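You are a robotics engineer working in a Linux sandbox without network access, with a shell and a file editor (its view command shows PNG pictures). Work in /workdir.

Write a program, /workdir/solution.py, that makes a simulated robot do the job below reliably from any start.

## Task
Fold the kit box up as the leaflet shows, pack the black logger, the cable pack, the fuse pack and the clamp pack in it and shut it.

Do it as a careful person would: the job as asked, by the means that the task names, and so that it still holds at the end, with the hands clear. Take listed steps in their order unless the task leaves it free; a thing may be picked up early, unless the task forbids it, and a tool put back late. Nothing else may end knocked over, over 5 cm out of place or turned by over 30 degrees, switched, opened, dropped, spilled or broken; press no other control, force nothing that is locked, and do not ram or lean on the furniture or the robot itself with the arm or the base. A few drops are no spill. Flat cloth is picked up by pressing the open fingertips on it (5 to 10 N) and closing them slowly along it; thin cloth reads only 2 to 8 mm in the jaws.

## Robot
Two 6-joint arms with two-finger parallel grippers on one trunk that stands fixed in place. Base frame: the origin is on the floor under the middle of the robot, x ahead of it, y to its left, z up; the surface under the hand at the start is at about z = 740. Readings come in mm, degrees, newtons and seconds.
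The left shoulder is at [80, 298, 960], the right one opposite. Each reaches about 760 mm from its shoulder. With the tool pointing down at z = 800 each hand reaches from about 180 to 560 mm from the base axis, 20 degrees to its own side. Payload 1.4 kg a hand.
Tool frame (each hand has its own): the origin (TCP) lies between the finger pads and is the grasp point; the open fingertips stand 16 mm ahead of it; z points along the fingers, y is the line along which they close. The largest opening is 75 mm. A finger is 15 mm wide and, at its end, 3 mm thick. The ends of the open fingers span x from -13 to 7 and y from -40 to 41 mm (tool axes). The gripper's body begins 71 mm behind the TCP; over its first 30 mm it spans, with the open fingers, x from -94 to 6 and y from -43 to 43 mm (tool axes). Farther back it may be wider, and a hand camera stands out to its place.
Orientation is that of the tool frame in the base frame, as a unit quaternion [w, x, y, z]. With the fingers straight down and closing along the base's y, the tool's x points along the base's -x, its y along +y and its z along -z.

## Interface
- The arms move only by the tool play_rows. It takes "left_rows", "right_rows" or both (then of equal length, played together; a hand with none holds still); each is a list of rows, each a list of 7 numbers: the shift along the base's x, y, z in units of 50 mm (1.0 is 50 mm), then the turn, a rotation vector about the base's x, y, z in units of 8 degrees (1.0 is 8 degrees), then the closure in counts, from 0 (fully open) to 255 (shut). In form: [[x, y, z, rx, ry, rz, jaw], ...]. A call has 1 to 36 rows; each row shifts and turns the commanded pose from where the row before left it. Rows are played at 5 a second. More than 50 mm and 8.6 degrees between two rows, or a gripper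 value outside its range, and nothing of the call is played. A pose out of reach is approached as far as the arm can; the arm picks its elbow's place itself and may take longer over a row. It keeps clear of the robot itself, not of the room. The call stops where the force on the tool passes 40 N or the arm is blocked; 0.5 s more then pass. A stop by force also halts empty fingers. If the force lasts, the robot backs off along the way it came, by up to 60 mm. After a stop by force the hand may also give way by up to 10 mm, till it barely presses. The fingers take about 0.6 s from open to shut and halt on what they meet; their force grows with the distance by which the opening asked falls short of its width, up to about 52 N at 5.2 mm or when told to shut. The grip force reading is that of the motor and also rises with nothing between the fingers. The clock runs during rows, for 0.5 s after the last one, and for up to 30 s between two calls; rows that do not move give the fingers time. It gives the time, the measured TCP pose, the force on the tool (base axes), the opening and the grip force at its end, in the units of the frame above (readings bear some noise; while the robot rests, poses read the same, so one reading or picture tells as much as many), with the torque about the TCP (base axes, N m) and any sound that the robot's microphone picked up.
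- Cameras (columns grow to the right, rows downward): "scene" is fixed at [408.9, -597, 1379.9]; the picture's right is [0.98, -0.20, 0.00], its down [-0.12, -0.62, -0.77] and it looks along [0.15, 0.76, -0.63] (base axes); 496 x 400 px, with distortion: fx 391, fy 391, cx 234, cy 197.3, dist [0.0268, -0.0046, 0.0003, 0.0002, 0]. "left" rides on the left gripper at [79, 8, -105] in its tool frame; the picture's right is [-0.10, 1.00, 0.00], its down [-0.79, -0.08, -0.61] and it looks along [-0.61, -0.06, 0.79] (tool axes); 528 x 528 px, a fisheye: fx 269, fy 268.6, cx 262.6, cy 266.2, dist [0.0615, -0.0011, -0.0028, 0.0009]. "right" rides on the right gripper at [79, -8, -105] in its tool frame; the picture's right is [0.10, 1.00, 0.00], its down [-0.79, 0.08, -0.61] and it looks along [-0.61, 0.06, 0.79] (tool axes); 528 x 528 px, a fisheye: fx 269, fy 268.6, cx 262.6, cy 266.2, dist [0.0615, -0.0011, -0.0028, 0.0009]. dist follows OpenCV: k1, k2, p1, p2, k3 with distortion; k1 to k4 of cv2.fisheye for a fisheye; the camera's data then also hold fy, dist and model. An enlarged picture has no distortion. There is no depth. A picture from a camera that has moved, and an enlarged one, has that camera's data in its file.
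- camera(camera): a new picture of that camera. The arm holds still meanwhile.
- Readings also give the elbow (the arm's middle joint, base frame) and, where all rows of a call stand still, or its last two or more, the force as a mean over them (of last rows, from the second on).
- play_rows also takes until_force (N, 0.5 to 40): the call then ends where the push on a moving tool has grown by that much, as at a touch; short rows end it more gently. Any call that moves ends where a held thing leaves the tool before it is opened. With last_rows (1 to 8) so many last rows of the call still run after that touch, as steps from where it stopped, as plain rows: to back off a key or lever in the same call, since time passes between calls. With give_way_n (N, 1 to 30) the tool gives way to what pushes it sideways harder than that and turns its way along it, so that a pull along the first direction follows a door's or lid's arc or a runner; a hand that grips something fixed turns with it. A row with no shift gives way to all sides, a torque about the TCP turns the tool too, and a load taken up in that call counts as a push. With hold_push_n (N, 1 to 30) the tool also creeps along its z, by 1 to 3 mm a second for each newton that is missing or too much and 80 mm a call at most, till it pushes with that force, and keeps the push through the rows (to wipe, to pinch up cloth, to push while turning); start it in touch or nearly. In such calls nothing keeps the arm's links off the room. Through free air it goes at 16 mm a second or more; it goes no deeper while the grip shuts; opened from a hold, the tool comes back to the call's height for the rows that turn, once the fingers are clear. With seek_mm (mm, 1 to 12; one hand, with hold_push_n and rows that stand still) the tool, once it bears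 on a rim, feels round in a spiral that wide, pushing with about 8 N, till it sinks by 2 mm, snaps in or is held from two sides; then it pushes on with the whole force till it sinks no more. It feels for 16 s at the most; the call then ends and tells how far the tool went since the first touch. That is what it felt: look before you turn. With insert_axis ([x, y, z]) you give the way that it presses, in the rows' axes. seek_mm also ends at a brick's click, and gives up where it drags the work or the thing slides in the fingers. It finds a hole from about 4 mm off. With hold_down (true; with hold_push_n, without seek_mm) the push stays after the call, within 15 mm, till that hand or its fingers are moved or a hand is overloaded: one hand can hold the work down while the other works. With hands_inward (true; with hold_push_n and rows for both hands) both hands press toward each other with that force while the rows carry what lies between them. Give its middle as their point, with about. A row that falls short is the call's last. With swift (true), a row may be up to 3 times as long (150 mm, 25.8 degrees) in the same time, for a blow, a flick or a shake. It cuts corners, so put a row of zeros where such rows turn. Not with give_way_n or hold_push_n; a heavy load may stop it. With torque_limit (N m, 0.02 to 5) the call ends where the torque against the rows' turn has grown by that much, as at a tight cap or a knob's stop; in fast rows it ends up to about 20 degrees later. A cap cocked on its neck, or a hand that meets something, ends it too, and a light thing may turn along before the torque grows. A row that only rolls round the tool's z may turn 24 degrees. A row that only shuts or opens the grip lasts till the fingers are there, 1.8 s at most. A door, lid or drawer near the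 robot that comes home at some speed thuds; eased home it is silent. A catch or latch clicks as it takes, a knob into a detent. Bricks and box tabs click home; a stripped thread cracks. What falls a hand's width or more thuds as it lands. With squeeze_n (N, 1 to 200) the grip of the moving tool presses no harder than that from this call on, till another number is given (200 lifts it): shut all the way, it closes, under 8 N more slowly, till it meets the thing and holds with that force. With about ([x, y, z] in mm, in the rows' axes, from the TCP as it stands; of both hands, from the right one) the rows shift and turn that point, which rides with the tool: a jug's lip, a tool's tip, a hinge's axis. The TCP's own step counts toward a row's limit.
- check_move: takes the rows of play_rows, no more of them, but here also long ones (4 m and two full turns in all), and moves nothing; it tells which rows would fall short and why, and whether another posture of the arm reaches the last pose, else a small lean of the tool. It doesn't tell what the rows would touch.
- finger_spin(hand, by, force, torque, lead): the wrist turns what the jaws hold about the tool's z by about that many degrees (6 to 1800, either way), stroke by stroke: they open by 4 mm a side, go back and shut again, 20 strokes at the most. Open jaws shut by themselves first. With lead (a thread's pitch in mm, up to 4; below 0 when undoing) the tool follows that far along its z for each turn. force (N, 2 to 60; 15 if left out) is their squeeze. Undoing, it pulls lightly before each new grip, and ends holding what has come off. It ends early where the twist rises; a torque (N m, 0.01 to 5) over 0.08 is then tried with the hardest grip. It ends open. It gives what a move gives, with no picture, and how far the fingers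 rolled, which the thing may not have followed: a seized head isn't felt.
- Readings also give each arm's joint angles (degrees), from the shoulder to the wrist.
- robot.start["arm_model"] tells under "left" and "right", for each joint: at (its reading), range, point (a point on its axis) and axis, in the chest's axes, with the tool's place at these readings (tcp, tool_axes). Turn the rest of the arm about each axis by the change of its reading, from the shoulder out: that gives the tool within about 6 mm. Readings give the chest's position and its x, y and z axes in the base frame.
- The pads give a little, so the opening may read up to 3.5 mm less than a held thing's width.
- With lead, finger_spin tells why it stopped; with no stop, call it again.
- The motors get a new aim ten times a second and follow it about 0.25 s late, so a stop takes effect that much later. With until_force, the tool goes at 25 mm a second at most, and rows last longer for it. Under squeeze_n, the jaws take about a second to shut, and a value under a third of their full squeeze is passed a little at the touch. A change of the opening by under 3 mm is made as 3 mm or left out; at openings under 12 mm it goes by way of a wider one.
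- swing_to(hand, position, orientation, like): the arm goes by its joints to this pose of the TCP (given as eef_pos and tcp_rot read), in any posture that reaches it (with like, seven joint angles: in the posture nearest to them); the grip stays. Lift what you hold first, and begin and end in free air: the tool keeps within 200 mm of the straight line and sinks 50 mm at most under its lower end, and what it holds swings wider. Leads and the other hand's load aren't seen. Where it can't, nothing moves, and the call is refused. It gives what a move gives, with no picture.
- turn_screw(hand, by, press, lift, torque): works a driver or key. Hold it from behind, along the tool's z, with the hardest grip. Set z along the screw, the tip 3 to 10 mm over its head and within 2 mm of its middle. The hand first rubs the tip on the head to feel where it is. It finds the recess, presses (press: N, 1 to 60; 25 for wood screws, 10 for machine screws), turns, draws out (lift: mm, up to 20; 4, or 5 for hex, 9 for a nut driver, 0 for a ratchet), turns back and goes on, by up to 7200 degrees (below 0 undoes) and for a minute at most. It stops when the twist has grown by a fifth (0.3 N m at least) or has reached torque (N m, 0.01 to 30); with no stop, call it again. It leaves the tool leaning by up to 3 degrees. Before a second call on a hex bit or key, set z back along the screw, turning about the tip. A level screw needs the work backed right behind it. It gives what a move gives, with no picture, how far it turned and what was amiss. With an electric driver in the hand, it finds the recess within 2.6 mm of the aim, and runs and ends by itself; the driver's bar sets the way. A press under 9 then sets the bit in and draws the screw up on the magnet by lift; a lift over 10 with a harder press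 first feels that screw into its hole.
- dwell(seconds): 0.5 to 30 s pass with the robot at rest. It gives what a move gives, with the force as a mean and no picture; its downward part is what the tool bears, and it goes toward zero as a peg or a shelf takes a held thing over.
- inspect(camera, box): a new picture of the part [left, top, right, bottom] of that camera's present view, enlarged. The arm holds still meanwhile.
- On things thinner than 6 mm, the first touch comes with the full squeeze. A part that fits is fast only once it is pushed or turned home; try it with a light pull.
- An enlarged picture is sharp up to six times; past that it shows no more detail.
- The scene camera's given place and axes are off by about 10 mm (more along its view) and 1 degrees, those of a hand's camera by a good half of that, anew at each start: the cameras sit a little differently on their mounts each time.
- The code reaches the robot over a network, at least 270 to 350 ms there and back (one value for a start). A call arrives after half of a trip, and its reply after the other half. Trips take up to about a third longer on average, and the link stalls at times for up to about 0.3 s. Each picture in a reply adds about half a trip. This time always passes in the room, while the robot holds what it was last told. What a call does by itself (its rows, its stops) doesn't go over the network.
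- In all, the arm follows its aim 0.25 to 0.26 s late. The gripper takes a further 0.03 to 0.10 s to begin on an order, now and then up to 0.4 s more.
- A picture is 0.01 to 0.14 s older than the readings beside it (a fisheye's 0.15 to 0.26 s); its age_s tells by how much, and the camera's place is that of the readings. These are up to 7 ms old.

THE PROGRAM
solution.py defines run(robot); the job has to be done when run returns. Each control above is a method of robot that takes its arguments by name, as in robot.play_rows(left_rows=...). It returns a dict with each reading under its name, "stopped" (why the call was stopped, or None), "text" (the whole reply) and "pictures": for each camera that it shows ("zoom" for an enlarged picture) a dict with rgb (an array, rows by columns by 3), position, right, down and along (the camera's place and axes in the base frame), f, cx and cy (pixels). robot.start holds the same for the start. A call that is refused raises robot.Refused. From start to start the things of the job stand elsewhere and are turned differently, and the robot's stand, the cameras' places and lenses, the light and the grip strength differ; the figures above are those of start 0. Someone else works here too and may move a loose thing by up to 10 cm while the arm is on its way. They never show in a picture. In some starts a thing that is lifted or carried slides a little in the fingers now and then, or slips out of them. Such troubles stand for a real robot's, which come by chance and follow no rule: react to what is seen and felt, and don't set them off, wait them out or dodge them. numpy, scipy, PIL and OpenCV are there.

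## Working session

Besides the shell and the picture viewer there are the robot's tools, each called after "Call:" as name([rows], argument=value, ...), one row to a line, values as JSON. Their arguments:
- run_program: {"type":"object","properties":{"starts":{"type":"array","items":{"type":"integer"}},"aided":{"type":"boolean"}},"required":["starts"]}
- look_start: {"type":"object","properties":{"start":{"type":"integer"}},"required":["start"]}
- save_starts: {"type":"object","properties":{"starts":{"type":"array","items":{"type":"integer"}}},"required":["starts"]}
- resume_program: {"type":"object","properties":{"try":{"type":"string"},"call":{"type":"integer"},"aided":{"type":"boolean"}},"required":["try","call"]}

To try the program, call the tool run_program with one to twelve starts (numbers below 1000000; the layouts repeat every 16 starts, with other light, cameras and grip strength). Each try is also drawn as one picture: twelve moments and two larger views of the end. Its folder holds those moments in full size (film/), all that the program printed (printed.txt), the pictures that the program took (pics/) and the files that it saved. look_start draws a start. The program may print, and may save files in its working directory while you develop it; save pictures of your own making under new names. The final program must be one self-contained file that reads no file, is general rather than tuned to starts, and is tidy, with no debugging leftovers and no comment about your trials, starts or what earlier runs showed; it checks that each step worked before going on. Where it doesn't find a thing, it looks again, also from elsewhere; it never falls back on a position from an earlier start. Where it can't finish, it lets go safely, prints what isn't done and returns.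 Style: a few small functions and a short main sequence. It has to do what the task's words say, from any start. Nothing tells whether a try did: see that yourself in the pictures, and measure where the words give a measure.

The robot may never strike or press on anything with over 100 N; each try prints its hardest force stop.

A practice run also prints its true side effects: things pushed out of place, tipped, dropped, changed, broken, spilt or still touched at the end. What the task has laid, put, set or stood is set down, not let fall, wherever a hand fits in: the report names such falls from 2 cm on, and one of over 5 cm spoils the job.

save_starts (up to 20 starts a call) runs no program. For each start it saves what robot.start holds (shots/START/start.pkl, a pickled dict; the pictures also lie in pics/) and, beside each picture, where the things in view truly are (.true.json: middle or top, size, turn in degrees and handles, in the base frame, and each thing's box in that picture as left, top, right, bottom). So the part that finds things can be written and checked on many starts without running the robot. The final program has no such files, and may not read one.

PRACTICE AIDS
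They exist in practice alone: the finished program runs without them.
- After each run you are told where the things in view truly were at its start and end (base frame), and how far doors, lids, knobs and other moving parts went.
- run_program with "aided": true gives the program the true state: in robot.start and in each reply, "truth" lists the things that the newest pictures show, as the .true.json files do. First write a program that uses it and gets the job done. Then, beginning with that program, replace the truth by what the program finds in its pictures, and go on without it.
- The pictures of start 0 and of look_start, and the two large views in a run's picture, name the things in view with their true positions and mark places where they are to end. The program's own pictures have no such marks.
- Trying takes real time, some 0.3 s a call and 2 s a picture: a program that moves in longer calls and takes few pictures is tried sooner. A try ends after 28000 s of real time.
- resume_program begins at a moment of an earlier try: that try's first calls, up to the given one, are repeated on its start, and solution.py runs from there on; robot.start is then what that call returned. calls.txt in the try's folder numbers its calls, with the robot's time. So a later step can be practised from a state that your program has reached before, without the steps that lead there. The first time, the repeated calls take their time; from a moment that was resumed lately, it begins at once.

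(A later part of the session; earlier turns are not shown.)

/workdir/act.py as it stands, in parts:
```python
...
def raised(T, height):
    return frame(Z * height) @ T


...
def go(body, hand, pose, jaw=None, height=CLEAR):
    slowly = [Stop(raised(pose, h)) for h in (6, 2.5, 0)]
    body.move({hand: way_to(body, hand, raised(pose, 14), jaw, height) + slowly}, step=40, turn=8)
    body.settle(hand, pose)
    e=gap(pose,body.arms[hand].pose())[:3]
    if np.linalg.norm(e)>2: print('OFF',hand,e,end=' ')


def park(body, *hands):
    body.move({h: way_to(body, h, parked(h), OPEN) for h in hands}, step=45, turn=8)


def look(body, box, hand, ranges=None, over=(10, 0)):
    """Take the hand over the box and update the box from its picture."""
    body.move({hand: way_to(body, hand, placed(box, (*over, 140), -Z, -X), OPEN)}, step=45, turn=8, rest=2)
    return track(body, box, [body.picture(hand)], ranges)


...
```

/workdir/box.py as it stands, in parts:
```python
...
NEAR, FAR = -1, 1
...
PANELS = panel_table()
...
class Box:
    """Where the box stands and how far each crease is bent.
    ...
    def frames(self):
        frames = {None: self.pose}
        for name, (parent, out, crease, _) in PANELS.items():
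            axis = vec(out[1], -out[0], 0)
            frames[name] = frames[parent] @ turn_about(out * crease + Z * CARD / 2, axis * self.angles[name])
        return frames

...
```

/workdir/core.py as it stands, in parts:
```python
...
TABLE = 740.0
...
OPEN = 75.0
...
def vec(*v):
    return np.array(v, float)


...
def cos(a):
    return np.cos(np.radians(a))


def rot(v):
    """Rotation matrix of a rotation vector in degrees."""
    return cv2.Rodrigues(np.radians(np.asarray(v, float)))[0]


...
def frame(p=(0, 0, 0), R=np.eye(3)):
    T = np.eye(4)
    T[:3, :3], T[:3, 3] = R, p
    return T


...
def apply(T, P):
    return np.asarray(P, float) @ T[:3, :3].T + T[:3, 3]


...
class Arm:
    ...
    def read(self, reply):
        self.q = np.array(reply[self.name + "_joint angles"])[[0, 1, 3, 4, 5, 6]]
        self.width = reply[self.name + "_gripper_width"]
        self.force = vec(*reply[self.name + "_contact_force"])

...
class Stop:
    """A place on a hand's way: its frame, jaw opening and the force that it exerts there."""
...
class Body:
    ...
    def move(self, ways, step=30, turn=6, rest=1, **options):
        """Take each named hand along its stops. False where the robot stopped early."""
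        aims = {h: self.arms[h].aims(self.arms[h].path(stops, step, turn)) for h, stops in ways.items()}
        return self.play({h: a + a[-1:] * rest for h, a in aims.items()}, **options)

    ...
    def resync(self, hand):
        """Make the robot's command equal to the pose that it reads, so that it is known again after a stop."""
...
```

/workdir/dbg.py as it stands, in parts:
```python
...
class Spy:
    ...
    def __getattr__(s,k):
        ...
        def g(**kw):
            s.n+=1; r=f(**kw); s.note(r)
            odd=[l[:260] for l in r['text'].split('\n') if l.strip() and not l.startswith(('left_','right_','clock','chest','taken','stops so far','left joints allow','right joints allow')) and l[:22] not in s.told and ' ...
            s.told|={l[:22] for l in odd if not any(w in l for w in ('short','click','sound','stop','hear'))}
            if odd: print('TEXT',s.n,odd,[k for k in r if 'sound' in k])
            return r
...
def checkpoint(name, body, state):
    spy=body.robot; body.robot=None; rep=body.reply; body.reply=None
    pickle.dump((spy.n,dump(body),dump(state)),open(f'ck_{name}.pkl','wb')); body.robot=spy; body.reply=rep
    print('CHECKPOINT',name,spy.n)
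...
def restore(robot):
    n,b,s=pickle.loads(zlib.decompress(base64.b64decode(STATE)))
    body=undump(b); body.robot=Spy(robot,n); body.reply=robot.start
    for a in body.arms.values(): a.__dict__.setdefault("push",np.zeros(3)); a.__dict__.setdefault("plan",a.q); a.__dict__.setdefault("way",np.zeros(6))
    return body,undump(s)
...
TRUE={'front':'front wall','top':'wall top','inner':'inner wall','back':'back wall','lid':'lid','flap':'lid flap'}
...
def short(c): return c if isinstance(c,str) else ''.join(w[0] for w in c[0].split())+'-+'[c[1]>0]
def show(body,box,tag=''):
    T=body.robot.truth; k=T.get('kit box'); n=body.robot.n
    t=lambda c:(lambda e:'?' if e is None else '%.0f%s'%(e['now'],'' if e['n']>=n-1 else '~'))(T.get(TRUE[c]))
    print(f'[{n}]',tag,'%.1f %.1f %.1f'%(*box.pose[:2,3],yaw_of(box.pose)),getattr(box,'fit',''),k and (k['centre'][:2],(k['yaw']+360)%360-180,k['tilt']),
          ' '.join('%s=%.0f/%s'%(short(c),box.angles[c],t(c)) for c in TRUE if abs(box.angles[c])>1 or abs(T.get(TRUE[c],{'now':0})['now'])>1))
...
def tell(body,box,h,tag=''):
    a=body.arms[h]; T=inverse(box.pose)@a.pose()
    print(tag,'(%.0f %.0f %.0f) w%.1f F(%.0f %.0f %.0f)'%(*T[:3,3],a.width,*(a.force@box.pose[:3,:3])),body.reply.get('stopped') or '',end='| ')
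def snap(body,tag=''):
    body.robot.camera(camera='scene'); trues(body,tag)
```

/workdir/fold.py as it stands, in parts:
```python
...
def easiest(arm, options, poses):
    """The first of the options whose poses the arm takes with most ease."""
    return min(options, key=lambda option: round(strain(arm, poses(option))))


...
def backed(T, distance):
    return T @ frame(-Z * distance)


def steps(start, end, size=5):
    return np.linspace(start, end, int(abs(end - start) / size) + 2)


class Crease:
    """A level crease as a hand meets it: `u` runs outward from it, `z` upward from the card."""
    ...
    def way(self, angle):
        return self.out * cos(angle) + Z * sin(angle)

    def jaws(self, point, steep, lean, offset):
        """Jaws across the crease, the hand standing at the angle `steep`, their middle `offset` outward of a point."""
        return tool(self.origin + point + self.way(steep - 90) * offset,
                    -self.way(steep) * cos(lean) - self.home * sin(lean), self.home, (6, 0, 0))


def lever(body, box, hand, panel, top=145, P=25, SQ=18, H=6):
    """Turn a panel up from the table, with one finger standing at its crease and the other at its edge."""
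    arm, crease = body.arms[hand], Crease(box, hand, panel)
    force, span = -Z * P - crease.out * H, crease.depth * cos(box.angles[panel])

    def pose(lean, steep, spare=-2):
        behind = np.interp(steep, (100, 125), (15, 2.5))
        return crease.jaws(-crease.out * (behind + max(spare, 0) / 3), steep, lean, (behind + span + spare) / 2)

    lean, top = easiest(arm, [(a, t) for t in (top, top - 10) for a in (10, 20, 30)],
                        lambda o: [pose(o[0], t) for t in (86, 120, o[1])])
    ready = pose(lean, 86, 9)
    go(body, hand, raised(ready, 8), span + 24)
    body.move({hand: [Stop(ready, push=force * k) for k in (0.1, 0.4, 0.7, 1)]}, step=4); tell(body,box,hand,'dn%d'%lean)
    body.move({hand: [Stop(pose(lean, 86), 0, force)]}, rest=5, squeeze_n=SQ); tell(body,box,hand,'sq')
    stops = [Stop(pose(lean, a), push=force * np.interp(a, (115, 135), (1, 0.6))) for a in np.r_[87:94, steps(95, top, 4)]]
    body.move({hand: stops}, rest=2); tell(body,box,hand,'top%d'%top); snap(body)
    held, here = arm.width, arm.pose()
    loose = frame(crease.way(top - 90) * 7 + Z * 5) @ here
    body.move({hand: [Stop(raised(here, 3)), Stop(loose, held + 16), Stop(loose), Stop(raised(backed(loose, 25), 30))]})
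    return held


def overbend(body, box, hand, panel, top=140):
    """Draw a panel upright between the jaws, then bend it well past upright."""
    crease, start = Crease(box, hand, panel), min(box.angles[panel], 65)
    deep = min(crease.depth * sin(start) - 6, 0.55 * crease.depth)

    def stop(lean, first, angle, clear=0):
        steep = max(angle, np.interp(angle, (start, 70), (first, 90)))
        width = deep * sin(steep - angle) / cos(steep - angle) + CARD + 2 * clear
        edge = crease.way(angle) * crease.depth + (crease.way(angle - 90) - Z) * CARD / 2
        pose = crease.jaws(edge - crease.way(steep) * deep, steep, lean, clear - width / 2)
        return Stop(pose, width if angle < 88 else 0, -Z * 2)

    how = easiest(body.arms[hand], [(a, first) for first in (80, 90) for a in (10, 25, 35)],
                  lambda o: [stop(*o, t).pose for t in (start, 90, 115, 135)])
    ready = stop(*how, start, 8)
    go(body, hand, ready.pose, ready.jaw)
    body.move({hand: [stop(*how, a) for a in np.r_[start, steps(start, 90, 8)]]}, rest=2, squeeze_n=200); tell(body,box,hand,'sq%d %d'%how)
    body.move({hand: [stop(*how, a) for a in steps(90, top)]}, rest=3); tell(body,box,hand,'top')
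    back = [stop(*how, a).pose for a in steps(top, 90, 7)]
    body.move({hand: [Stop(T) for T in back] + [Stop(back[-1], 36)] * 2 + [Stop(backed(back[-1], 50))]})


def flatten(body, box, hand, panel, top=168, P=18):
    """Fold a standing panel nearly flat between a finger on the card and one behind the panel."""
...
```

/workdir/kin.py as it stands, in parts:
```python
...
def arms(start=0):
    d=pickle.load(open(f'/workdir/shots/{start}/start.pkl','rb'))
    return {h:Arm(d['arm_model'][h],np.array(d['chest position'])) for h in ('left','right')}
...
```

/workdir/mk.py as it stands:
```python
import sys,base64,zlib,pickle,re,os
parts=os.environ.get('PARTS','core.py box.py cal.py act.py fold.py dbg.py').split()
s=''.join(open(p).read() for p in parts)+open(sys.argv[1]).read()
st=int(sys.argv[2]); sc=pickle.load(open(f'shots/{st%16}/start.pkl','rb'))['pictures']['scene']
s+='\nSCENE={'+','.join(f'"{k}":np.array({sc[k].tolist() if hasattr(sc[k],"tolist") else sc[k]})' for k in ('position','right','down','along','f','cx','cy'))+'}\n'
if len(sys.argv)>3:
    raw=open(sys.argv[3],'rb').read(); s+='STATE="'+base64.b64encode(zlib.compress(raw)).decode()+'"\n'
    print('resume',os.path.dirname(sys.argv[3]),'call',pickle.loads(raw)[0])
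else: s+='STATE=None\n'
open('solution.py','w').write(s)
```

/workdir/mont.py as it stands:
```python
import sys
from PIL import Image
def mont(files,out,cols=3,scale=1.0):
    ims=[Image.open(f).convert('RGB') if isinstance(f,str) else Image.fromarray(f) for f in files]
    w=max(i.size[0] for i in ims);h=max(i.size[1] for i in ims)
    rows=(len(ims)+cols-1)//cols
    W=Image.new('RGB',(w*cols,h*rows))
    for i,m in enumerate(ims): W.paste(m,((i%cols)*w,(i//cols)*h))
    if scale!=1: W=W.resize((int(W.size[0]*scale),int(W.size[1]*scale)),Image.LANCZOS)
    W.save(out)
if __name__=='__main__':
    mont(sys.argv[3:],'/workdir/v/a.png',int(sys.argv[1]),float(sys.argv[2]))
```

```bash
cd /workdir && cat > lay.py <<'E'
import json,glob,numpy as np,cv2
exec(open('core.py').read()); exec(open('box.py').read())
edge=[315,245,245,170,150,255,155,200,270,185,205,300,205,255,260,250]; wall=[530,490,440,440,590,590,550,560,480,600,540,450,540,560,560,550]
ims=[]
for s in range(16):
    T={}
    for f in glob.glob(f'shots/{s}/pics/*.true.json'):
        t=json.load(open(f)); t=t if isinstance(t,list) else t.get('things',t)
        for x in t: T.setdefault(x['name'],x)
    im=np.full((260,400,3),255,'u1'); P=lambda p:np.int32(np.stack([(650-p[...,1])/3,(850-p[...,0])/3],-1))
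    def draw(b,c):
        for n,F in b.frames().items():
            if n: cv2.polylines(im,[P(apply(F,np.c_[np.array(PANELS[n][3]),np.zeros(len(PANELS[n][3]))]))],True,c,1)
    k=T['kit box']; draw(Box(frame(k['centre'],rot(Z*(k['yaw']-180)))),(150,100,50))
    draw(Box(frame((max(390,edge[s]+125),110,0))),(255,170,170))
    for n,c in (('black logger',(0,0,0)),('cable pack',(0,0,255)),('fuse pack',(200,180,0)),('clamp pack',(0,150,0))):
        if n in T:
            t=T[n]; q=np.array([[1,1,0],[1,-1,0],[-1,-1,0],[-1,1,0]])*np.array(t['size'])/2
            cv2.fillPoly(im,[P(apply(frame(t['centre'],rot(Z*t['yaw'])),q))],c)
    cv2.line(im,(0,(850-edge[s])//3),(399,(850-edge[s])//3),(128,128,128)); cv2.line(im,((650-wall[s])//3,0),((650-wall[s])//3,259),(128,128,128))
    for y in (300,-300): cv2.circle(im,tuple(int(v) for v in P(vec(60,y))),178,(180,220,180))
    cv2.putText(im,str(s),(370,20),0,0.6,(0,0,0)); cv2.rectangle(im,(0,0),(399,259),(0,0,0)); ims.append(im)
from mont import mont
mont(ims,'v/a.png',4)
E
python3 lay.py
```

```text
(no output)
```

View /workdir/v/a.png

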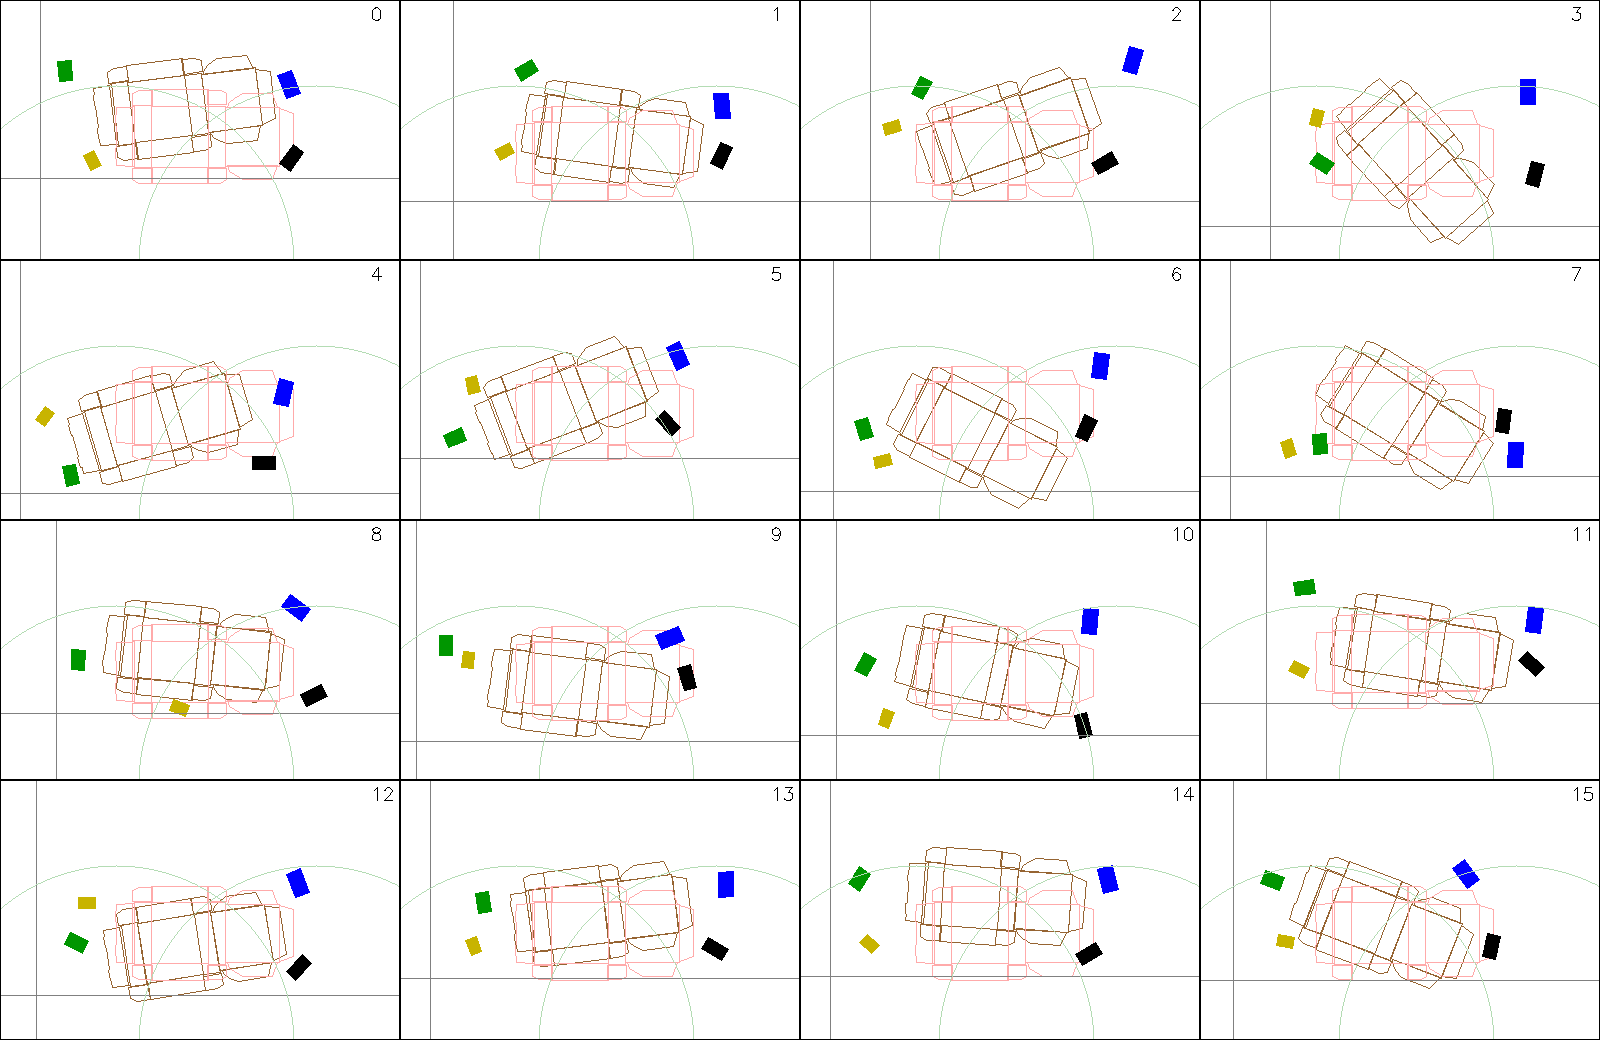

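```bash
cd /workdir && python3 - <<'E'
s=open('fold.py').read()
i=s.index('def lever'); j=s.index('def overbend')
s=s[:i]+'''def lever(body, box, hand, panel, top=145, P=21, SQ=21, H=6):
    """Turn a panel up from the table, with one finger standing at its crease and the other at its edge."""
    arm, crease = body.arms[hand], Crease(box, hand, panel)
    span = crease.depth * cos(box.angles[panel])

    def pose(lean, steep, spare=-2):
        behind = np.interp(steep, (98, 125), (15, 2.5))
        return crease.jaws(-crease.out * (behind + max(spare, 0) / 3), steep, lean, (behind + span + spare) / 2)

    def ab(tag):
        T=arm.pose(); u=[(apply(T,(6,k*arm.width/2,0))-crease.origin) for k in (1,-1)]; u.sort(key=lambda p:p@crease.out)
        print(tag,'A%.0f B%.0f,%.0f F%.0f'%(u[0]@crease.out,u[1]@crease.out,u[1][2],arm.force[2]),end='|')

    lean, top = easiest(arm, [(a, t) for t in (top, top - 10) for a in (10, 20, 30)],
                        lambda o: [pose(o[0], t) for t in (86, 120, o[1])])
    ready = pose(lean, 85, 9)
    go(body, hand, raised(ready, 8), span + 24)
    body.move({hand: [Stop(ready, push=-Z * P * k) for k in (0.1, 0.4, 0.7)]}, step=4); ab('dn%d'%lean)
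    sweep = [Stop(pose(lean, a), 0, -Z * P * 0.8 - crease.out * 2) for a in np.r_[85, 85, 85, 85, 85:92.1:0.7]]
    body.move({hand: sweep}, rest=0, squeeze_n=9); ab('sw'); body.robot.camera(camera='scene'); print(body.robot.truth[TRUE[panel]]['now'],end=' ')
    force = -Z * P - crease.out * H
    stops = [Stop(pose(lean, a), 0, force * np.interp(a, (110, 135), (1, 0.65))) for a in np.r_[92, 92, 92:104:2, steps(104, top, 4)]]
    ok=body.move({hand: stops}, rest=2, squeeze_n=SQ); ab('top%d'%top); snap(body)
    held, here = arm.width, arm.pose()
    loose = frame(crease.way(top - 90) * 7 + Z * 5) @ here
    body.move({hand: [Stop(raised(here, 3)), Stop(loose, held + 16), Stop(loose), Stop(raised(backed(loose, 25), 30))]})
    if not ok: body.resync(hand)
    return held


'''+s[j:]
open('fold.py','w').write(s)
s=open('dbg.py').read()
s=s.replace("odd=[l[:260]","odd=[l[:130]")
s=s.replace("            if odd: print(","            if any('out of reach' in l for l in odd):\n                s.far=s.__dict__.get('far',0)+1\n                if s.far>3: raise SystemExit('OUT OF REACH '+str(odd))\n            if odd: print(")
open('dbg.py','w').write(s)
E
cat > e26.py <<'E'
def run(robot):
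    body,box=restore(robot); L,R=body.arms['left'],body.arms['right']
    for hand,panel in (('left',('side',NEAR)),('left',('side',FAR)),('left','inner'),('right',('wing',NEAR)),('right',('wing',FAR)),('right','flap')):
        if panel==('wing',NEAR): park(body,'left')
        for SQ in (21,24,27):
            look(body,box,hand,over=(10,0) if hand=='left' else (10,-200)); print(short(panel),SQ,end=' ')
            if lever(body,box,hand,panel,SQ=SQ)>25: box.angles[panel]=25; break
    look(body,box,hand,over=(10,-200)); show(body,box)
    checkpoint('six',body,box)
E
python3 mk.py e26.py 13 runs/028_start13/ck_placed.pkl
```

```text
resume runs/028_start13 call 69
```

Call:
resume_program(try="028_start13", call=69, aided=true)

```text
start 13: the program ran to its end; ended at 646 s after 199 calls; force stops 0; side effects: none; picture: runs/051_start13/film.png
truly, at the start (base frame, mm): kit box middle [443.0, 120.0, 741.0], turned -173.0 degrees; black logger middle [343.0, -296.0, 749.0], turned 59.0 degrees; kit box inside top [443.0, 119.0, 743.0], turned -173.0 degrees; cable pack middle [537.0, -328.0, 749.0], turned 2.0 degrees; fuse pack middle [352.0, 429.0, 748.0], turned 20.0 degrees; clamp pack middle [482.0, 400.0, 749.0], turned -171.0 degrees; kit box right front ear middle [315.0, 218.0, 741.0], turned to -0.0 degrees (shut 90.0, open 0.0); kit box right side middle [328.0, 107.0, 741.0], turned to 0.0 degrees (shut 90.0, open 0.0); kit box right back ear middle [341.0, -3.0, 741.0], turned to 0.0 degrees (shut 90.0, open 0.0); kit box right lid wing middle [364.0, -111.0, 741.0], turned to 0.0 degrees (shut 90.0, open 0.0); kit box front wall middle [430.0, 231.0, 741.0], turned to -0.0 degrees (shut 90.0, open 0.0); kit box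 wall top middle [427.0, 258.0, 741.0], turned to -0.0 degrees (shut 90.0, open 0.0); kit box inner wall middle [423.0, 286.0, 741.0], turned to -0.0 degrees (shut 90.0, open 0.0); kit box back wall middle [456.0, 10.0, 741.0], turned to -0.0 degrees (shut 90.0, open 0.0); kit box lid middle [468.0, -96.0, 741.0], turned to 0.0 degrees (shut 90.0, open 0.0); kit box lid flap middle [480.0, -196.0, 741.0], turned to 0.0 degrees (shut 90.0, open 0.0)
truly, at the end (base frame, mm): kit box middle [449.0, 126.0, 742.0], turned 169.0 degrees; black logger middle [343.0, -296.0, 749.0], turned 59.0 degrees; kit box inside top [448.0, 125.0, 743.0], turned 169.0 degrees; cable pack middle [537.0, -328.0, 749.0], turned 2.0 degrees; fuse pack middle [352.0, 429.0, 748.0], turned 20.0 degrees; clamp pack middle [482.0, 400.0, 749.0], turned -171.0 degrees; kit box lid middle [406.0, -87.0, 741.0], turned to 0.2 degrees (shut 90.0, open 0.0); kit box lid flap middle [388.0, -171.0, 761.0], turned to 76.7 degrees (shut 90.0, open 0.0); kit box right lid wing middle [315.0, -71.0, 760.0], turned to 74.3 degrees (shut 90.0, open 0.0); kit box left lid wing middle [509.0, -111.0, 742.0], turned to 0.5 degrees (shut 90.0, open 0.0); kit box back wall middle [427.0, 17.0, 742.0], turned to -0.2 degrees (shut 90.0, open 0.0); kit box left back ear middle [537.0, -5.0, 754.0], turned to 0.1 degrees (shut 90.0, open 0.0); kit box right back ear middle [330.0, 38.0, 765.0], turned to -1.1 degrees (shut 90.0, open 0.0); kit box right front ear middle [374.0, 256.0, 765.0], turned to -1.0 degrees (shut 90.0, open 0.0); kit box right side middle [352.0, 146.0, 765.0], turned to 73.0 degrees (shut 90.0, open 0.0); kit box inner wall middle [478.0, 270.0, 767.0], turned to 70.5 degrees (shut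 90.0, open 0.0)
truly, parts that move: kit box right front ear turns from 90 (shut) to 0 (open) degrees: -0 at the start, -5.6 to 0.1 on the way, -1 at the end; kit box right side turns from 90 (shut) to 0 (open) degrees: 0 at the start, 0 to 139.8 on the way, 73 at the end; kit box right back ear turns from 90 (shut) to 0 (open) degrees: 0 at the start, -5.6 to 0 on the way, -1.1 at the end; kit box right lid wing turns from 90 (shut) to 0 (open) degrees: 0 at the start, 0 to 141.8 on the way, 74.3 at the end; kit box front wall turns from 90 (shut) to 0 (open) degrees: -0 at the start, -1.4 to 2.1 on the way, -0.2 at the end; kit box wall top turns from 90 (shut) to 0 (open) degrees: -0 at the start, -2.5 to 24.9 on the way, 9.4 at the end; kit box inner wall turns from 90 (shut) to 0 (open) degrees: -0 at the start, -0.2 to 115.8 on the way, 70.5 at the end; kit box back wall turns from 90 (shut) to 0 (open) degrees: -0 at the start, -0.8 to 3.5 on the way, -0.2 at the end
0) s-=74 fe-=-1 be-=-1 s+=62 w+=1~
inner 21 dn10 A-16 B57,-4 F18|sw A-1 B48,1 F22|4.4 top145 A2 B12,18 F6|[135]  ([401.0, 119.0, 742.0], -7.0, 0) front=-1 top=-2 inner=15 s-=74 fe-=-1 be-=-1 s+=31 w+=1~
inner 24 dn10 A-17 B54,-3 F17|sw A-2 B48,1 F21|22.6 top145 A-1 B9,36 F15|[147]  ([398.0, 130.0, 742.0], -10.0, 0) top=4 inner=108 s-=74 fe-=-1 be-=-1 s+=31 w+=1~
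inner 27 dn10 A-17 B54,-3 F17|sw A-0 B20,-1 F19|78.8 top145 A2 B4,5 F6|[159]  ([397.0, 126.0, 742.0], -10.0, 0) top=25 inner=116 s-=74 fe-=-1 be-=-1 s+=31 w+=1~
w- 21 TEXT 165 ["right hand out of reach, approached as far as the arm can: row 4 (row 4: the arm would meet the robot's body; short by 6.0 mm and "] []
dn10 A-16 B50,-4 F16|sw A-14 B41,2 F15|9.1 top145 A-4 B-1,7 F6|[169]  ([404.0, 109.0, 742.0], -11.0, 0) top=9~ inner=71 s-=74 fe-=-1 be-=-1 w-=20 s+=31~ w+=1
w- 24 dn10 A-18 B48,-5 F16|sw A-16 B37,2 F15|31.7 top145 A-7 B-6,7 F7|[180]  ([408.0, 110.0, 742.0], -11.0, 0) top=9~ inner=71 s-=74 fe-=-1 be-=-1 w-=142 s+=31~ w+=1
w- 27 dn10 A-19 B46,-5 F14|sw A-13 B2,1 F13|74.3 top145 A-18 B-14,7 F11|[191]  ([426.0, 104.0, 742.0], -12.0, 0) top=9~ inner=71 s-=73 fe-=-1 be-=-1 w-=127 s+=31~ w+=1
w+ 21 dn10 A-16 B49,-3 F17|sw A-0 B42,3 F12|7.4 top145 A-2 B-2,1 F8|[204]  ([441.0, 105.0, 742.0], -10.0, 0) top=9~ inner=71~ s-=73 fe-=-1 be-=-1 w-=74 s+=30
w+ 24 OFF right [3.2 0.8 0.3] dn10 A-17 B48,-3 F16|sw A-0 B42,3 F13|7.0 top145 A-1 B-1,0 F8|[217]  ([441.0, 105.0, 742.0], -10.0, 0) top=9~ inner=71~ s-=73 fe-=-1 be-=-1 w-=74 s+=30
w+ 27 dn10 A-17 B48,-3 F16|sw A-1 B43,4 F12|7.7 top145 A-4 B-4,0 F10|[229]  ([441.0, 104.0, 742.0], -10.0, 0) top=9~ inner=71~ s-=73 fe-=-1 be-=-1 w-=74 s+=30
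flap 21 LAG right [-1.2  0.   0.8 -1.4 -0.  -0.8] [ 15.4  25.7 128.9   6.   95.1  28.8] LAG right [-0.9  0.1  0.2 -0.7 -1.5 -0.6] [ 15.1  25.5 128.6   5.4  94.4  28.3] OFF right [-0.9  7.7  1.1] dn20 A-20 B47,-3 F18|sw A-8 B43,2 F18|7.9 top145 A2 B2,4 F6|[242]  ([440.0, 106.0, 742.0], -9.0, 0) top=9~ inner=71 flap=16 s-=73 fe-=-1 be-=-1 w-=74 s+=30~
flap 24 dn20 A-15 B51,-3 F18|sw A-5 B41,2 F18|23.2 top145 A-1 B6,33 F12|[252]  ([434.0, 92.0, 742.0], -8.0, 0) top=9~ inner=71 flap=133 s-=73 fe-=-1 be-=-1 w-=74 s+=30~
flap 27 dn20 A-19 B46,-3 F16|sw A-5 B10,0 F14|92.4 top145 A-7 B-4,6 F13|[265]  ([450.0, 108.0, 742.0], -11.0, 0) top=9~ inner=70 flap=133 s-=73 be-=-1 w-=74 s+=30~
[268]  438.0 110.9 -9.4 (49, 194) ([449.0, 126.0], -11.0, 0) top=0/9~ inner=0/70 flap=0/77 s-=0/73 be-=0/-1 w-=0/74 s+=31/30~
CHECKPOINT six 268
```

```bash
cd /workdir && head -c 900 runs/051_start13/printed.txt; cat > e27.py <<'E'
def run(robot):
    body,box=restore(robot); L,R=body.arms['left'],body.arms['right']
    box.pose=frame((445,131,TABLE),rot(Z*-10.5)); box.angles.update({'top':9,'inner':70,'flap':77,('side',NEAR):73,('wing',NEAR):74})
    look(body,box,'right',over=(10,-200)); show(body,box)
    flatten(body,box,'right',('wing',NEAR)); snap(body)
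    park(body,'right')
    look(body,box,'left'); show(body,box)
    flatten(body,box,'left',('side',NEAR)); snap(body)
E
python3 mk.py e27.py 13 runs/051_start13/ck_six.pkl
```

```text
s- 21 dn20 A-17 B58,-5 F19|sw A-16 B48,3 F18|10.1 top145 A-3 B3,12 F7|[78]  ([390.0, 93.0, 741.0], 0.0, 0) s-=21
s- 24 dn20 A-16 B58,-5 F18|sw A-15 B43,2 F18|31.6 top145 A-6 B-5,16 F11|[88]  ([380.0, 92.0, 741.0], 1.0, 0) s-=140 fe-=-6 be-=-6
s- 27 dn30 A-16 B58,-5 F26|sw A-15 B33,2 F16|73.5 top145 A-13 B-10,5 F11|[99]  ([413.0, 97.0, 742.0], -1.0, 0) s-=132 fe-=-1 be-=-1
s+ 21 LAG left [ 0.  -1.2  1.6 -0.7  0.1  0.4] [ 16.2  69.   45.6  63.2  66.3 -75.9] LAG left [-0.1 -0.   3.3 -2.7 -0.   0.1] [ 16.5  69.   45.1  63.8  66.2 -75.7] dn20 A-19 B56,-4 F18|sw A-1 B52,4 F12|7.3 top145 A-8 B-8,-0 F15|[112]  ([417.0, 110.0, 742.0], -4.0, 0) s-=74 fe-=-1 be-=-1 s+=4 w+=1~
s+ 24 LAG left [-0.   0.3  0.6 -1.3 -0.   0. ] [ 20.6  67.1  49.2  64.5  76.4 -73.5] LAG left [-0.2  0.4  1.7 -0.5  0.1 -0.1] [ 20.5  66.8  47.7  64.4  75.7 -73.6] dn10 A-17 B57,-3 F20|sw A2 B48,4 F13|11.1 top145 A-9 B15,38 F2resume runs/051_start13 call 268
```

Call:
resume_program(try="051_start13", call=268, aided=true)

```text
start 13: the program ran to its end; ended at 696 s after 22 calls; force stops 1, the hardest at 40 N; side effects: none; picture: runs/052_start13/film.png
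truly, at the start (base frame, mm): kit box middle [443.0, 120.0, 741.0], turned -173.0 degrees; black logger middle [343.0, -296.0, 749.0], turned 59.0 degrees; kit box inside top [443.0, 119.0, 743.0], turned -173.0 degrees; cable pack middle [537.0, -328.0, 749.0], turned 2.0 degrees; fuse pack middle [352.0, 429.0, 748.0], turned 20.0 degrees; clamp pack middle [482.0, 400.0, 749.0], turned -171.0 degrees; kit box right front ear middle [315.0, 218.0, 741.0], turned to -0.0 degrees (shut 90.0, open 0.0); kit box right side middle [328.0, 107.0, 741.0], turned to 0.0 degrees (shut 90.0, open 0.0); kit box right back ear middle [341.0, -3.0, 741.0], turned to 0.0 degrees (shut 90.0, open 0.0); kit box right lid wing middle [364.0, -111.0, 741.0], turned to 0.0 degrees (shut 90.0, open 0.0); kit box front wall middle [430.0, 231.0, 741.0], turned to -0.0 degrees (shut 90.0, open 0.0); kit box wall top middle [427.0, 258.0, 741.0], turned to -0.0 degrees (shut 90.0, open 0.0); kit box inner wall middle [423.0, 286.0, 741.0], turned to -0.0 degrees (shut 90.0, open 0.0); kit box back wall middle [456.0, 10.0, 741.0], turned to -0.0 degrees (shut 90.0, open 0.0); kit box lid middle [468.0, -96.0, 741.0], turned to 0.0 degrees (shut 90.0, open 0.0); kit box lid flap middle [480.0, -196.0, 741.0], turned to 0.0 degrees (shut 90.0, open 0.0)
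truly, at the end (base frame, mm): kit box middle [497.0, 110.0, 741.0], turned 164.0 degrees; black logger middle [343.0, -296.0, 749.0], turned 59.0 degrees; kit box inside top [497.0, 108.0, 743.0], turned 164.0 degrees; cable pack middle [537.0, -328.0, 749.0], turned 2.0 degrees; fuse pack middle [352.0, 429.0, 748.0], turned 20.0 degrees; clamp pack middle [482.0, 400.0, 749.0], turned -171.0 degrees; kit box right side middle [406.0, 137.0, 766.0], turned to 81.0 degrees (shut 90.0, open 0.0); kit box right front ear middle [436.0, 245.0, 766.0], turned to -1.2 degrees (shut 90.0, open 0.0); kit box front wall middle [528.0, 217.0, 742.0], turned to 0.3 degrees (shut 90.0, open 0.0); kit box right back ear middle [375.0, 30.0, 766.0], turned to -0.2 degrees (shut 90.0, open 0.0); kit box inner wall middle [538.0, 253.0, 766.0], turned to 66.4 degrees (shut 90.0, open 0.0); kit box wall top middle [536.0, 244.0, 742.0], turned to 8.6 degrees (shut 90.0, open 0.0); kit box back wall middle [466.0, 3.0, 741.0], turned to 0.0 degrees (shut 90.0, open 0.0); kit box left side middle [606.0, 79.0, 754.0], turned to 29.9 degrees (shut 90.0, open 0.0); kit box left front ear middle [637.0, 187.0, 754.0], turned to -0.0 degrees (shut 90.0, open 0.0); kit box lid flap middle [413.0, -181.0, 761.0], turned to 76.4 degrees (shut 90.0, open 0.0)
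truly, parts that move: kit box right front ear turns from 90 (shut) to 0 (open) degrees: -0 at the start, -11.8 to 0.1 on the way, -1.2 at the end; kit box right side turns from 90 (shut) to 0 (open) degrees: 0 at the start, 0 to 141.8 on the way, 81 at the end; kit box right back ear turns from 90 (shut) to 0 (open) degrees: 0 at the start, -12.1 to 0 on the way, -0.2 at the end; kit box right lid wing turns from 90 (shut) to 0 (open) degrees: 0 at the start, 0 to 166.3 on the way, 90.5 at the end; kit box front wall turns from 90 (shut) to 0 (open) degrees: -0 at the start, -1.4 to 2.1 on the way, 0.3 at the end; kit box wall top turns from 90 (shut) to 0 (open) degrees: -0 at the start, -2.5 to 24.9 on the way, 8.6 at the end; kit box inner wall turns from 90 (shut) to 0 (open) degrees: -0 at the start, -0.2 to 115.8 on the way, 66.4 at the end; kit box back wall turns from 90 (shut) to 0 (open) degrees: -0 at the start, -0.8 to 3.5 on the way, 0 at the end
[270]  440.8 131.3 -10.4 (162, 193) ([449.0, 126.0], -11.0, 0) top=9/? inner=70/70~ flap=77/77 s-=74/73 be-=0/-1 w-=75/74 s+=29/30
flat (-50 -231 7) w9.9 F(-7 -0 15) | [275]  ([449.0, 126.0, 742.0], -12.0, 0) inner=70 flap=77 s-=73 w-=166 s+=30~
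[278]  ([450.0, 127.0, 742.0], -11.0, 0) inner=70 flap=77 s-=73 w-=90 s+=30~
[281]  445.8 133.3 -10.5 (207, 257) ([450.0, 127.0], -11.0, 0) top=9/9 inner=72/70 flap=80/77~ s-=75/73 w-=91/90~ s+=30/30
flat (-40 26 11) w11.5 F(-11 -0 23) | [287]  ([476.0, 117.0, 741.0], -14.0, 0) top=9 inner=67 flap=77~ s-=142 fe-=-12 be-=-12 w-=90~ s+=30
TEXT 288 ['stopped in row 2 (left hand): the force on the tool passed its limit at 40 N (the readings are from after the stop); the commanded'] []
[290]  ([497.0, 110.0, 741.0], -16.0, 0) top=9 inner=66 flap=76 s-=81 fe-=-1 w-=90~ s+=30
```

```bash
cd /workdir && python3 - <<'E'
s=open('fold.py').read()
i=s.index('def lever'); j=s.index('def overbend')
s=s[:i]+'''def lever(body, box, hand, panel, top=130, P=21, SQ=19, H=6):
    """Turn a panel up from the table, with one finger standing behind its crease and the other at its edge."""
    arm, crease = body.arms[hand], Crease(box, hand, panel)
    span = crease.depth * cos(box.angles[panel])

    def pose(lean, steep, edge=span, width=66):
        return crease.jaws(crease.out * (edge - width), steep, lean, width / 2)

    def ab(tag):
        T=arm.pose(); u=[(apply(T,(6,k*arm.width/2,0))-crease.origin) for k in (1,-1)]; u.sort(key=lambda p:p@crease.out)
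        print(tag,'A%.0f B%.0f,%.0f F%.0f'%(u[0]@crease.out,u[1]@crease.out,u[1][2],arm.force[2]),end='|')

    lean, top = easiest(arm, [(a, t) for t in (top, top - 10) for a in (10, 20, 30)],
                        lambda o: [pose(o[0], t) for t in (86, 120, o[1])])
    ready = pose(lean, 86, span + 6, OPEN)
    go(body, hand, raised(ready, 8), OPEN)
    body.move({hand: [Stop(ready, push=-Z * P * k) for k in (0.1, 0.4, 0.7, 0.9)]}, step=4); ab('dn%d'%lean)
    sweep = [Stop(pose(lean, a), 0, -Z * P * 0.9 - crease.out * 4) for a in np.r_[86, 86.5, 86.5, 86.5:92.1:0.7]]
    body.move({hand: sweep}, rest=0, squeeze_n=9); ab('sw'); body.robot.camera(camera='scene'); print(body.robot.truth[TRUE[panel]]['now'],end=' ')
    force, width = -Z * P - crease.out * H, max(arm.width, span + 2)
    stops = [Stop(pose(lean, a, span, width), 0, force) for a in np.r_[92, 92, 92:104:2, steps(104, top, 3)]]
    ok=body.move({hand: stops}, rest=2, squeeze_n=SQ); ab('top%d'%top); snap(body)
    held, here = arm.width, arm.pose()
    loose = frame(crease.way(top - 90) * 7 + Z * 5) @ here
    body.move({hand: [Stop(raised(here, 3)), Stop(loose, held + 16), Stop(loose), Stop(raised(backed(loose, 25), 30))]})
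    if not ok: body.resync(hand)
    return held


'''+s[j:]
s=s.replace("def overbend(body, box, hand, panel, top=140):","def overbend(body, box, hand, panel, top=140, wait=0):")
s=s.replace("""steps(90, top)]}, rest=3); tell(body,box,hand,'top')
""","""steps(90, top)]}, rest=3); tell(body,box,hand,'top')
    for _ in range(wait): body.robot.dwell(seconds=15)
    snap(body)
""")
open('fold.py','w').write(s)
E
cat > e28.py <<'E'
def run(robot):
    body,box=restore(robot); L,R=body.arms['left'],body.arms['right']
    look(body,box,'left'); show(body,box)
    for s in (FAR,NEAR):
        p=('side',s); over=(0,0) if s==FAR else (-50,0)
        for i in range(4):
            if box.angles[p]>36: break
            lever(body,box,'left',p,top=130 if box.angles[p]<8 else 140)
            snap(body); box.angles[p]=body.robot.truth[TRUE[p]]['now']
            look(body,box,'left',None,over)
        if box.angles[p]<36: return
        for wait in ((0,1,2,4) if s==FAR else (0,0,0,0)):
            overbend(body,box,'left',p,wait=wait); box.angles[p]=76
            look(body,box,'left',{p:(60,90)},over); show(body,box)
    checkpoint('sides',body,box)
E
python3 mk.py e28.py 13 runs/028_start13/ck_placed.pkl
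```

```text
resume runs/028_start13 call 69
```

Call:
resume_program(try="028_start13", call=69, aided=true)

```text
start 13: the program ran to its end; ended at 286 s after 59 calls; force stops 1, the hardest at 40 N; side effects: none; picture: runs/053_start13/film.png
truly, at the start (base frame, mm): kit box middle [443.0, 120.0, 741.0], turned -173.0 degrees; black logger middle [343.0, -296.0, 749.0], turned 59.0 degrees; kit box inside top [443.0, 119.0, 743.0], turned -173.0 degrees; cable pack middle [537.0, -328.0, 749.0], turned 2.0 degrees; fuse pack middle [352.0, 429.0, 748.0], turned 20.0 degrees; clamp pack middle [482.0, 400.0, 749.0], turned -171.0 degrees; kit box right front ear middle [315.0, 218.0, 741.0], turned to -0.0 degrees (shut 90.0, open 0.0); kit box right side middle [328.0, 107.0, 741.0], turned to 0.0 degrees (shut 90.0, open 0.0); kit box right back ear middle [341.0, -3.0, 741.0], turned to 0.0 degrees (shut 90.0, open 0.0); kit box right lid wing middle [364.0, -111.0, 741.0], turned to 0.0 degrees (shut 90.0, open 0.0); kit box front wall middle [430.0, 231.0, 741.0], turned to -0.0 degrees (shut 90.0, open 0.0); kit box wall top middle [427.0, 258.0, 741.0], turned to -0.0 degrees (shut 90.0, open 0.0); kit box inner wall middle [423.0, 286.0, 741.0], turned to -0.0 degrees (shut 90.0, open 0.0); kit box back wall middle [456.0, 10.0, 741.0], turned to -0.0 degrees (shut 90.0, open 0.0); kit box lid middle [468.0, -96.0, 741.0], turned to 0.0 degrees (shut 90.0, open 0.0); kit box lid flap middle [480.0, -196.0, 741.0], turned to 0.0 degrees (shut 90.0, open 0.0)
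truly, at the end (base frame, mm): kit box middle [379.0, 101.0, 741.0], turned 177.0 degrees; black logger middle [343.0, -296.0, 749.0], turned 59.0 degrees; kit box inside top [379.0, 99.0, 743.0], turned 177.0 degrees; cable pack middle [537.0, -328.0, 749.0], turned 2.0 degrees; fuse pack middle [352.0, 429.0, 748.0], turned 20.0 degrees; clamp pack middle [482.0, 400.0, 749.0], turned -171.0 degrees; kit box left side middle [491.0, 95.0, 755.0], turned to 32.5 degrees (shut 90.0, open 0.0); kit box back wall middle [374.0, -10.0, 741.0], turned to 0.0 degrees (shut 90.0, open 0.0); kit box front wall middle [385.0, 212.0, 742.0], turned to 0.4 degrees (shut 90.0, open 0.0); kit box right side middle [263.0, 107.0, 742.0], turned to 0.1 degrees (shut 90.0, open 0.0); kit box left back ear middle [486.0, -15.0, 755.0], turned to 0.1 degrees (shut 90.0, open 0.0); kit box wall top middle [386.0, 240.0, 742.0], turned to 0.3 degrees (shut 90.0, open 0.0); kit box left front ear middle [497.0, 208.0, 755.0], turned to 0.2 degrees (shut 90.0, open 0.0); kit box right back ear middle [258.0, -4.0, 742.0], turned to 0.2 degrees (shut 90.0, open 0.0); kit box right front ear middle [269.0, 219.0, 742.0], turned to 0.3 degrees (shut 90.0, open 0.0); kit box inner wall middle [388.0, 267.0, 742.0], turned to -0.0 degrees (shut 90.0, open 0.0)
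truly, parts that move: kit box right front ear turns from 90 (shut) to 0 (open) degrees: -0 at the start, -0 to 0.3 on the way, 0.3 at the end; kit box right side turns from 90 (shut) to 0 (open) degrees: 0 at the start, 0 to 0.1 on the way, 0.1 at the end; kit box right back ear turns from 90 (shut) to 0 (open) degrees: 0 at the start, 0 to 0.2 on the way, 0.2 at the end; kit box right lid wing turns from 90 (shut) to 0 (open) degrees: 0 at the start, 0 to 0 on the way, 0 at the end; kit box front wall turns from 90 (shut) to 0 (open) degrees: -0 at the start, -0 to 0.6 on the way, 0.4 at the end; kit box wall top turns from 90 (shut) to 0 (open) degrees: -0 at the start, -0 to 0.4 on the way, 0.3 at the end; kit box inner wall turns from 90 (shut) to 0 (open) degrees: -0 at the start, -0 to -0 on the way, -0 at the end; kit box back wall turns from 90 (shut) to 0 (open) degrees: -0 at the start, -0.1 to 2.6 on the way, 0 at the end
[71]  379.2 97.8 0.9 (188, 239) ([384.0, 94.0], 0.0, 0) 
dn10 A-22 B52,-4 F22|sw A-11 B48,2 F15|5.8 TEXT 80 ['stopped in row 20 (left hand): the force on the tool passed its limit at 40 N (the readings are from after the stop); the commande'] []
top130 A-2 B-2,4 F4|[81]  ([383.0, 96.0, 741.0], 0.0, 0) s+=3
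[84]  ([381.0, 95.0, 741.0], 0.0, 0) s+=3
dn10 A-21 B53,-4 F21|sw A-12 B47,1 F14|9.0 TEXT 94 ['stopped in row 20 (left hand): the arm was blocked (hand on something outside); the commanded pose is now the measured one'] []
top130 A-3 B30,33 F5|[95]  ([377.0, 96.0, 741.0], 0.0, 0) s+=47
[98]  ([377.0, 96.0, 742.0], 0.0, 0) s+=21
dn10 A-22 B52,-2 F22|sw A-5 B28,1 F15|1.5 TEXT 108 ['stopped in row 24 (left hand): the arm was blocked; the commanded pose is now the measured one'] []
top140 A3 B3,4 F4|[109]  ([384.0, 99.0, 741.0], -2.0, 0) s+=10
[112]  ([384.0, 99.0, 741.0], -2.0, 0) s+=10
dn10 A-20 B54,-4 F20|sw A-12 B48,2 F14|15.4 TEXT 122 ['stopped in row 24 (left hand): the arm was blocked (hand on something outside); the commanded pose is now the measured one'] []
top140 A-7 B19,39 F5|[123]  ([378.0, 101.0, 741.0], -3.0, 0) s+=66
[126]  ([379.0, 101.0, 741.0], -3.0, 0) s+=32
```

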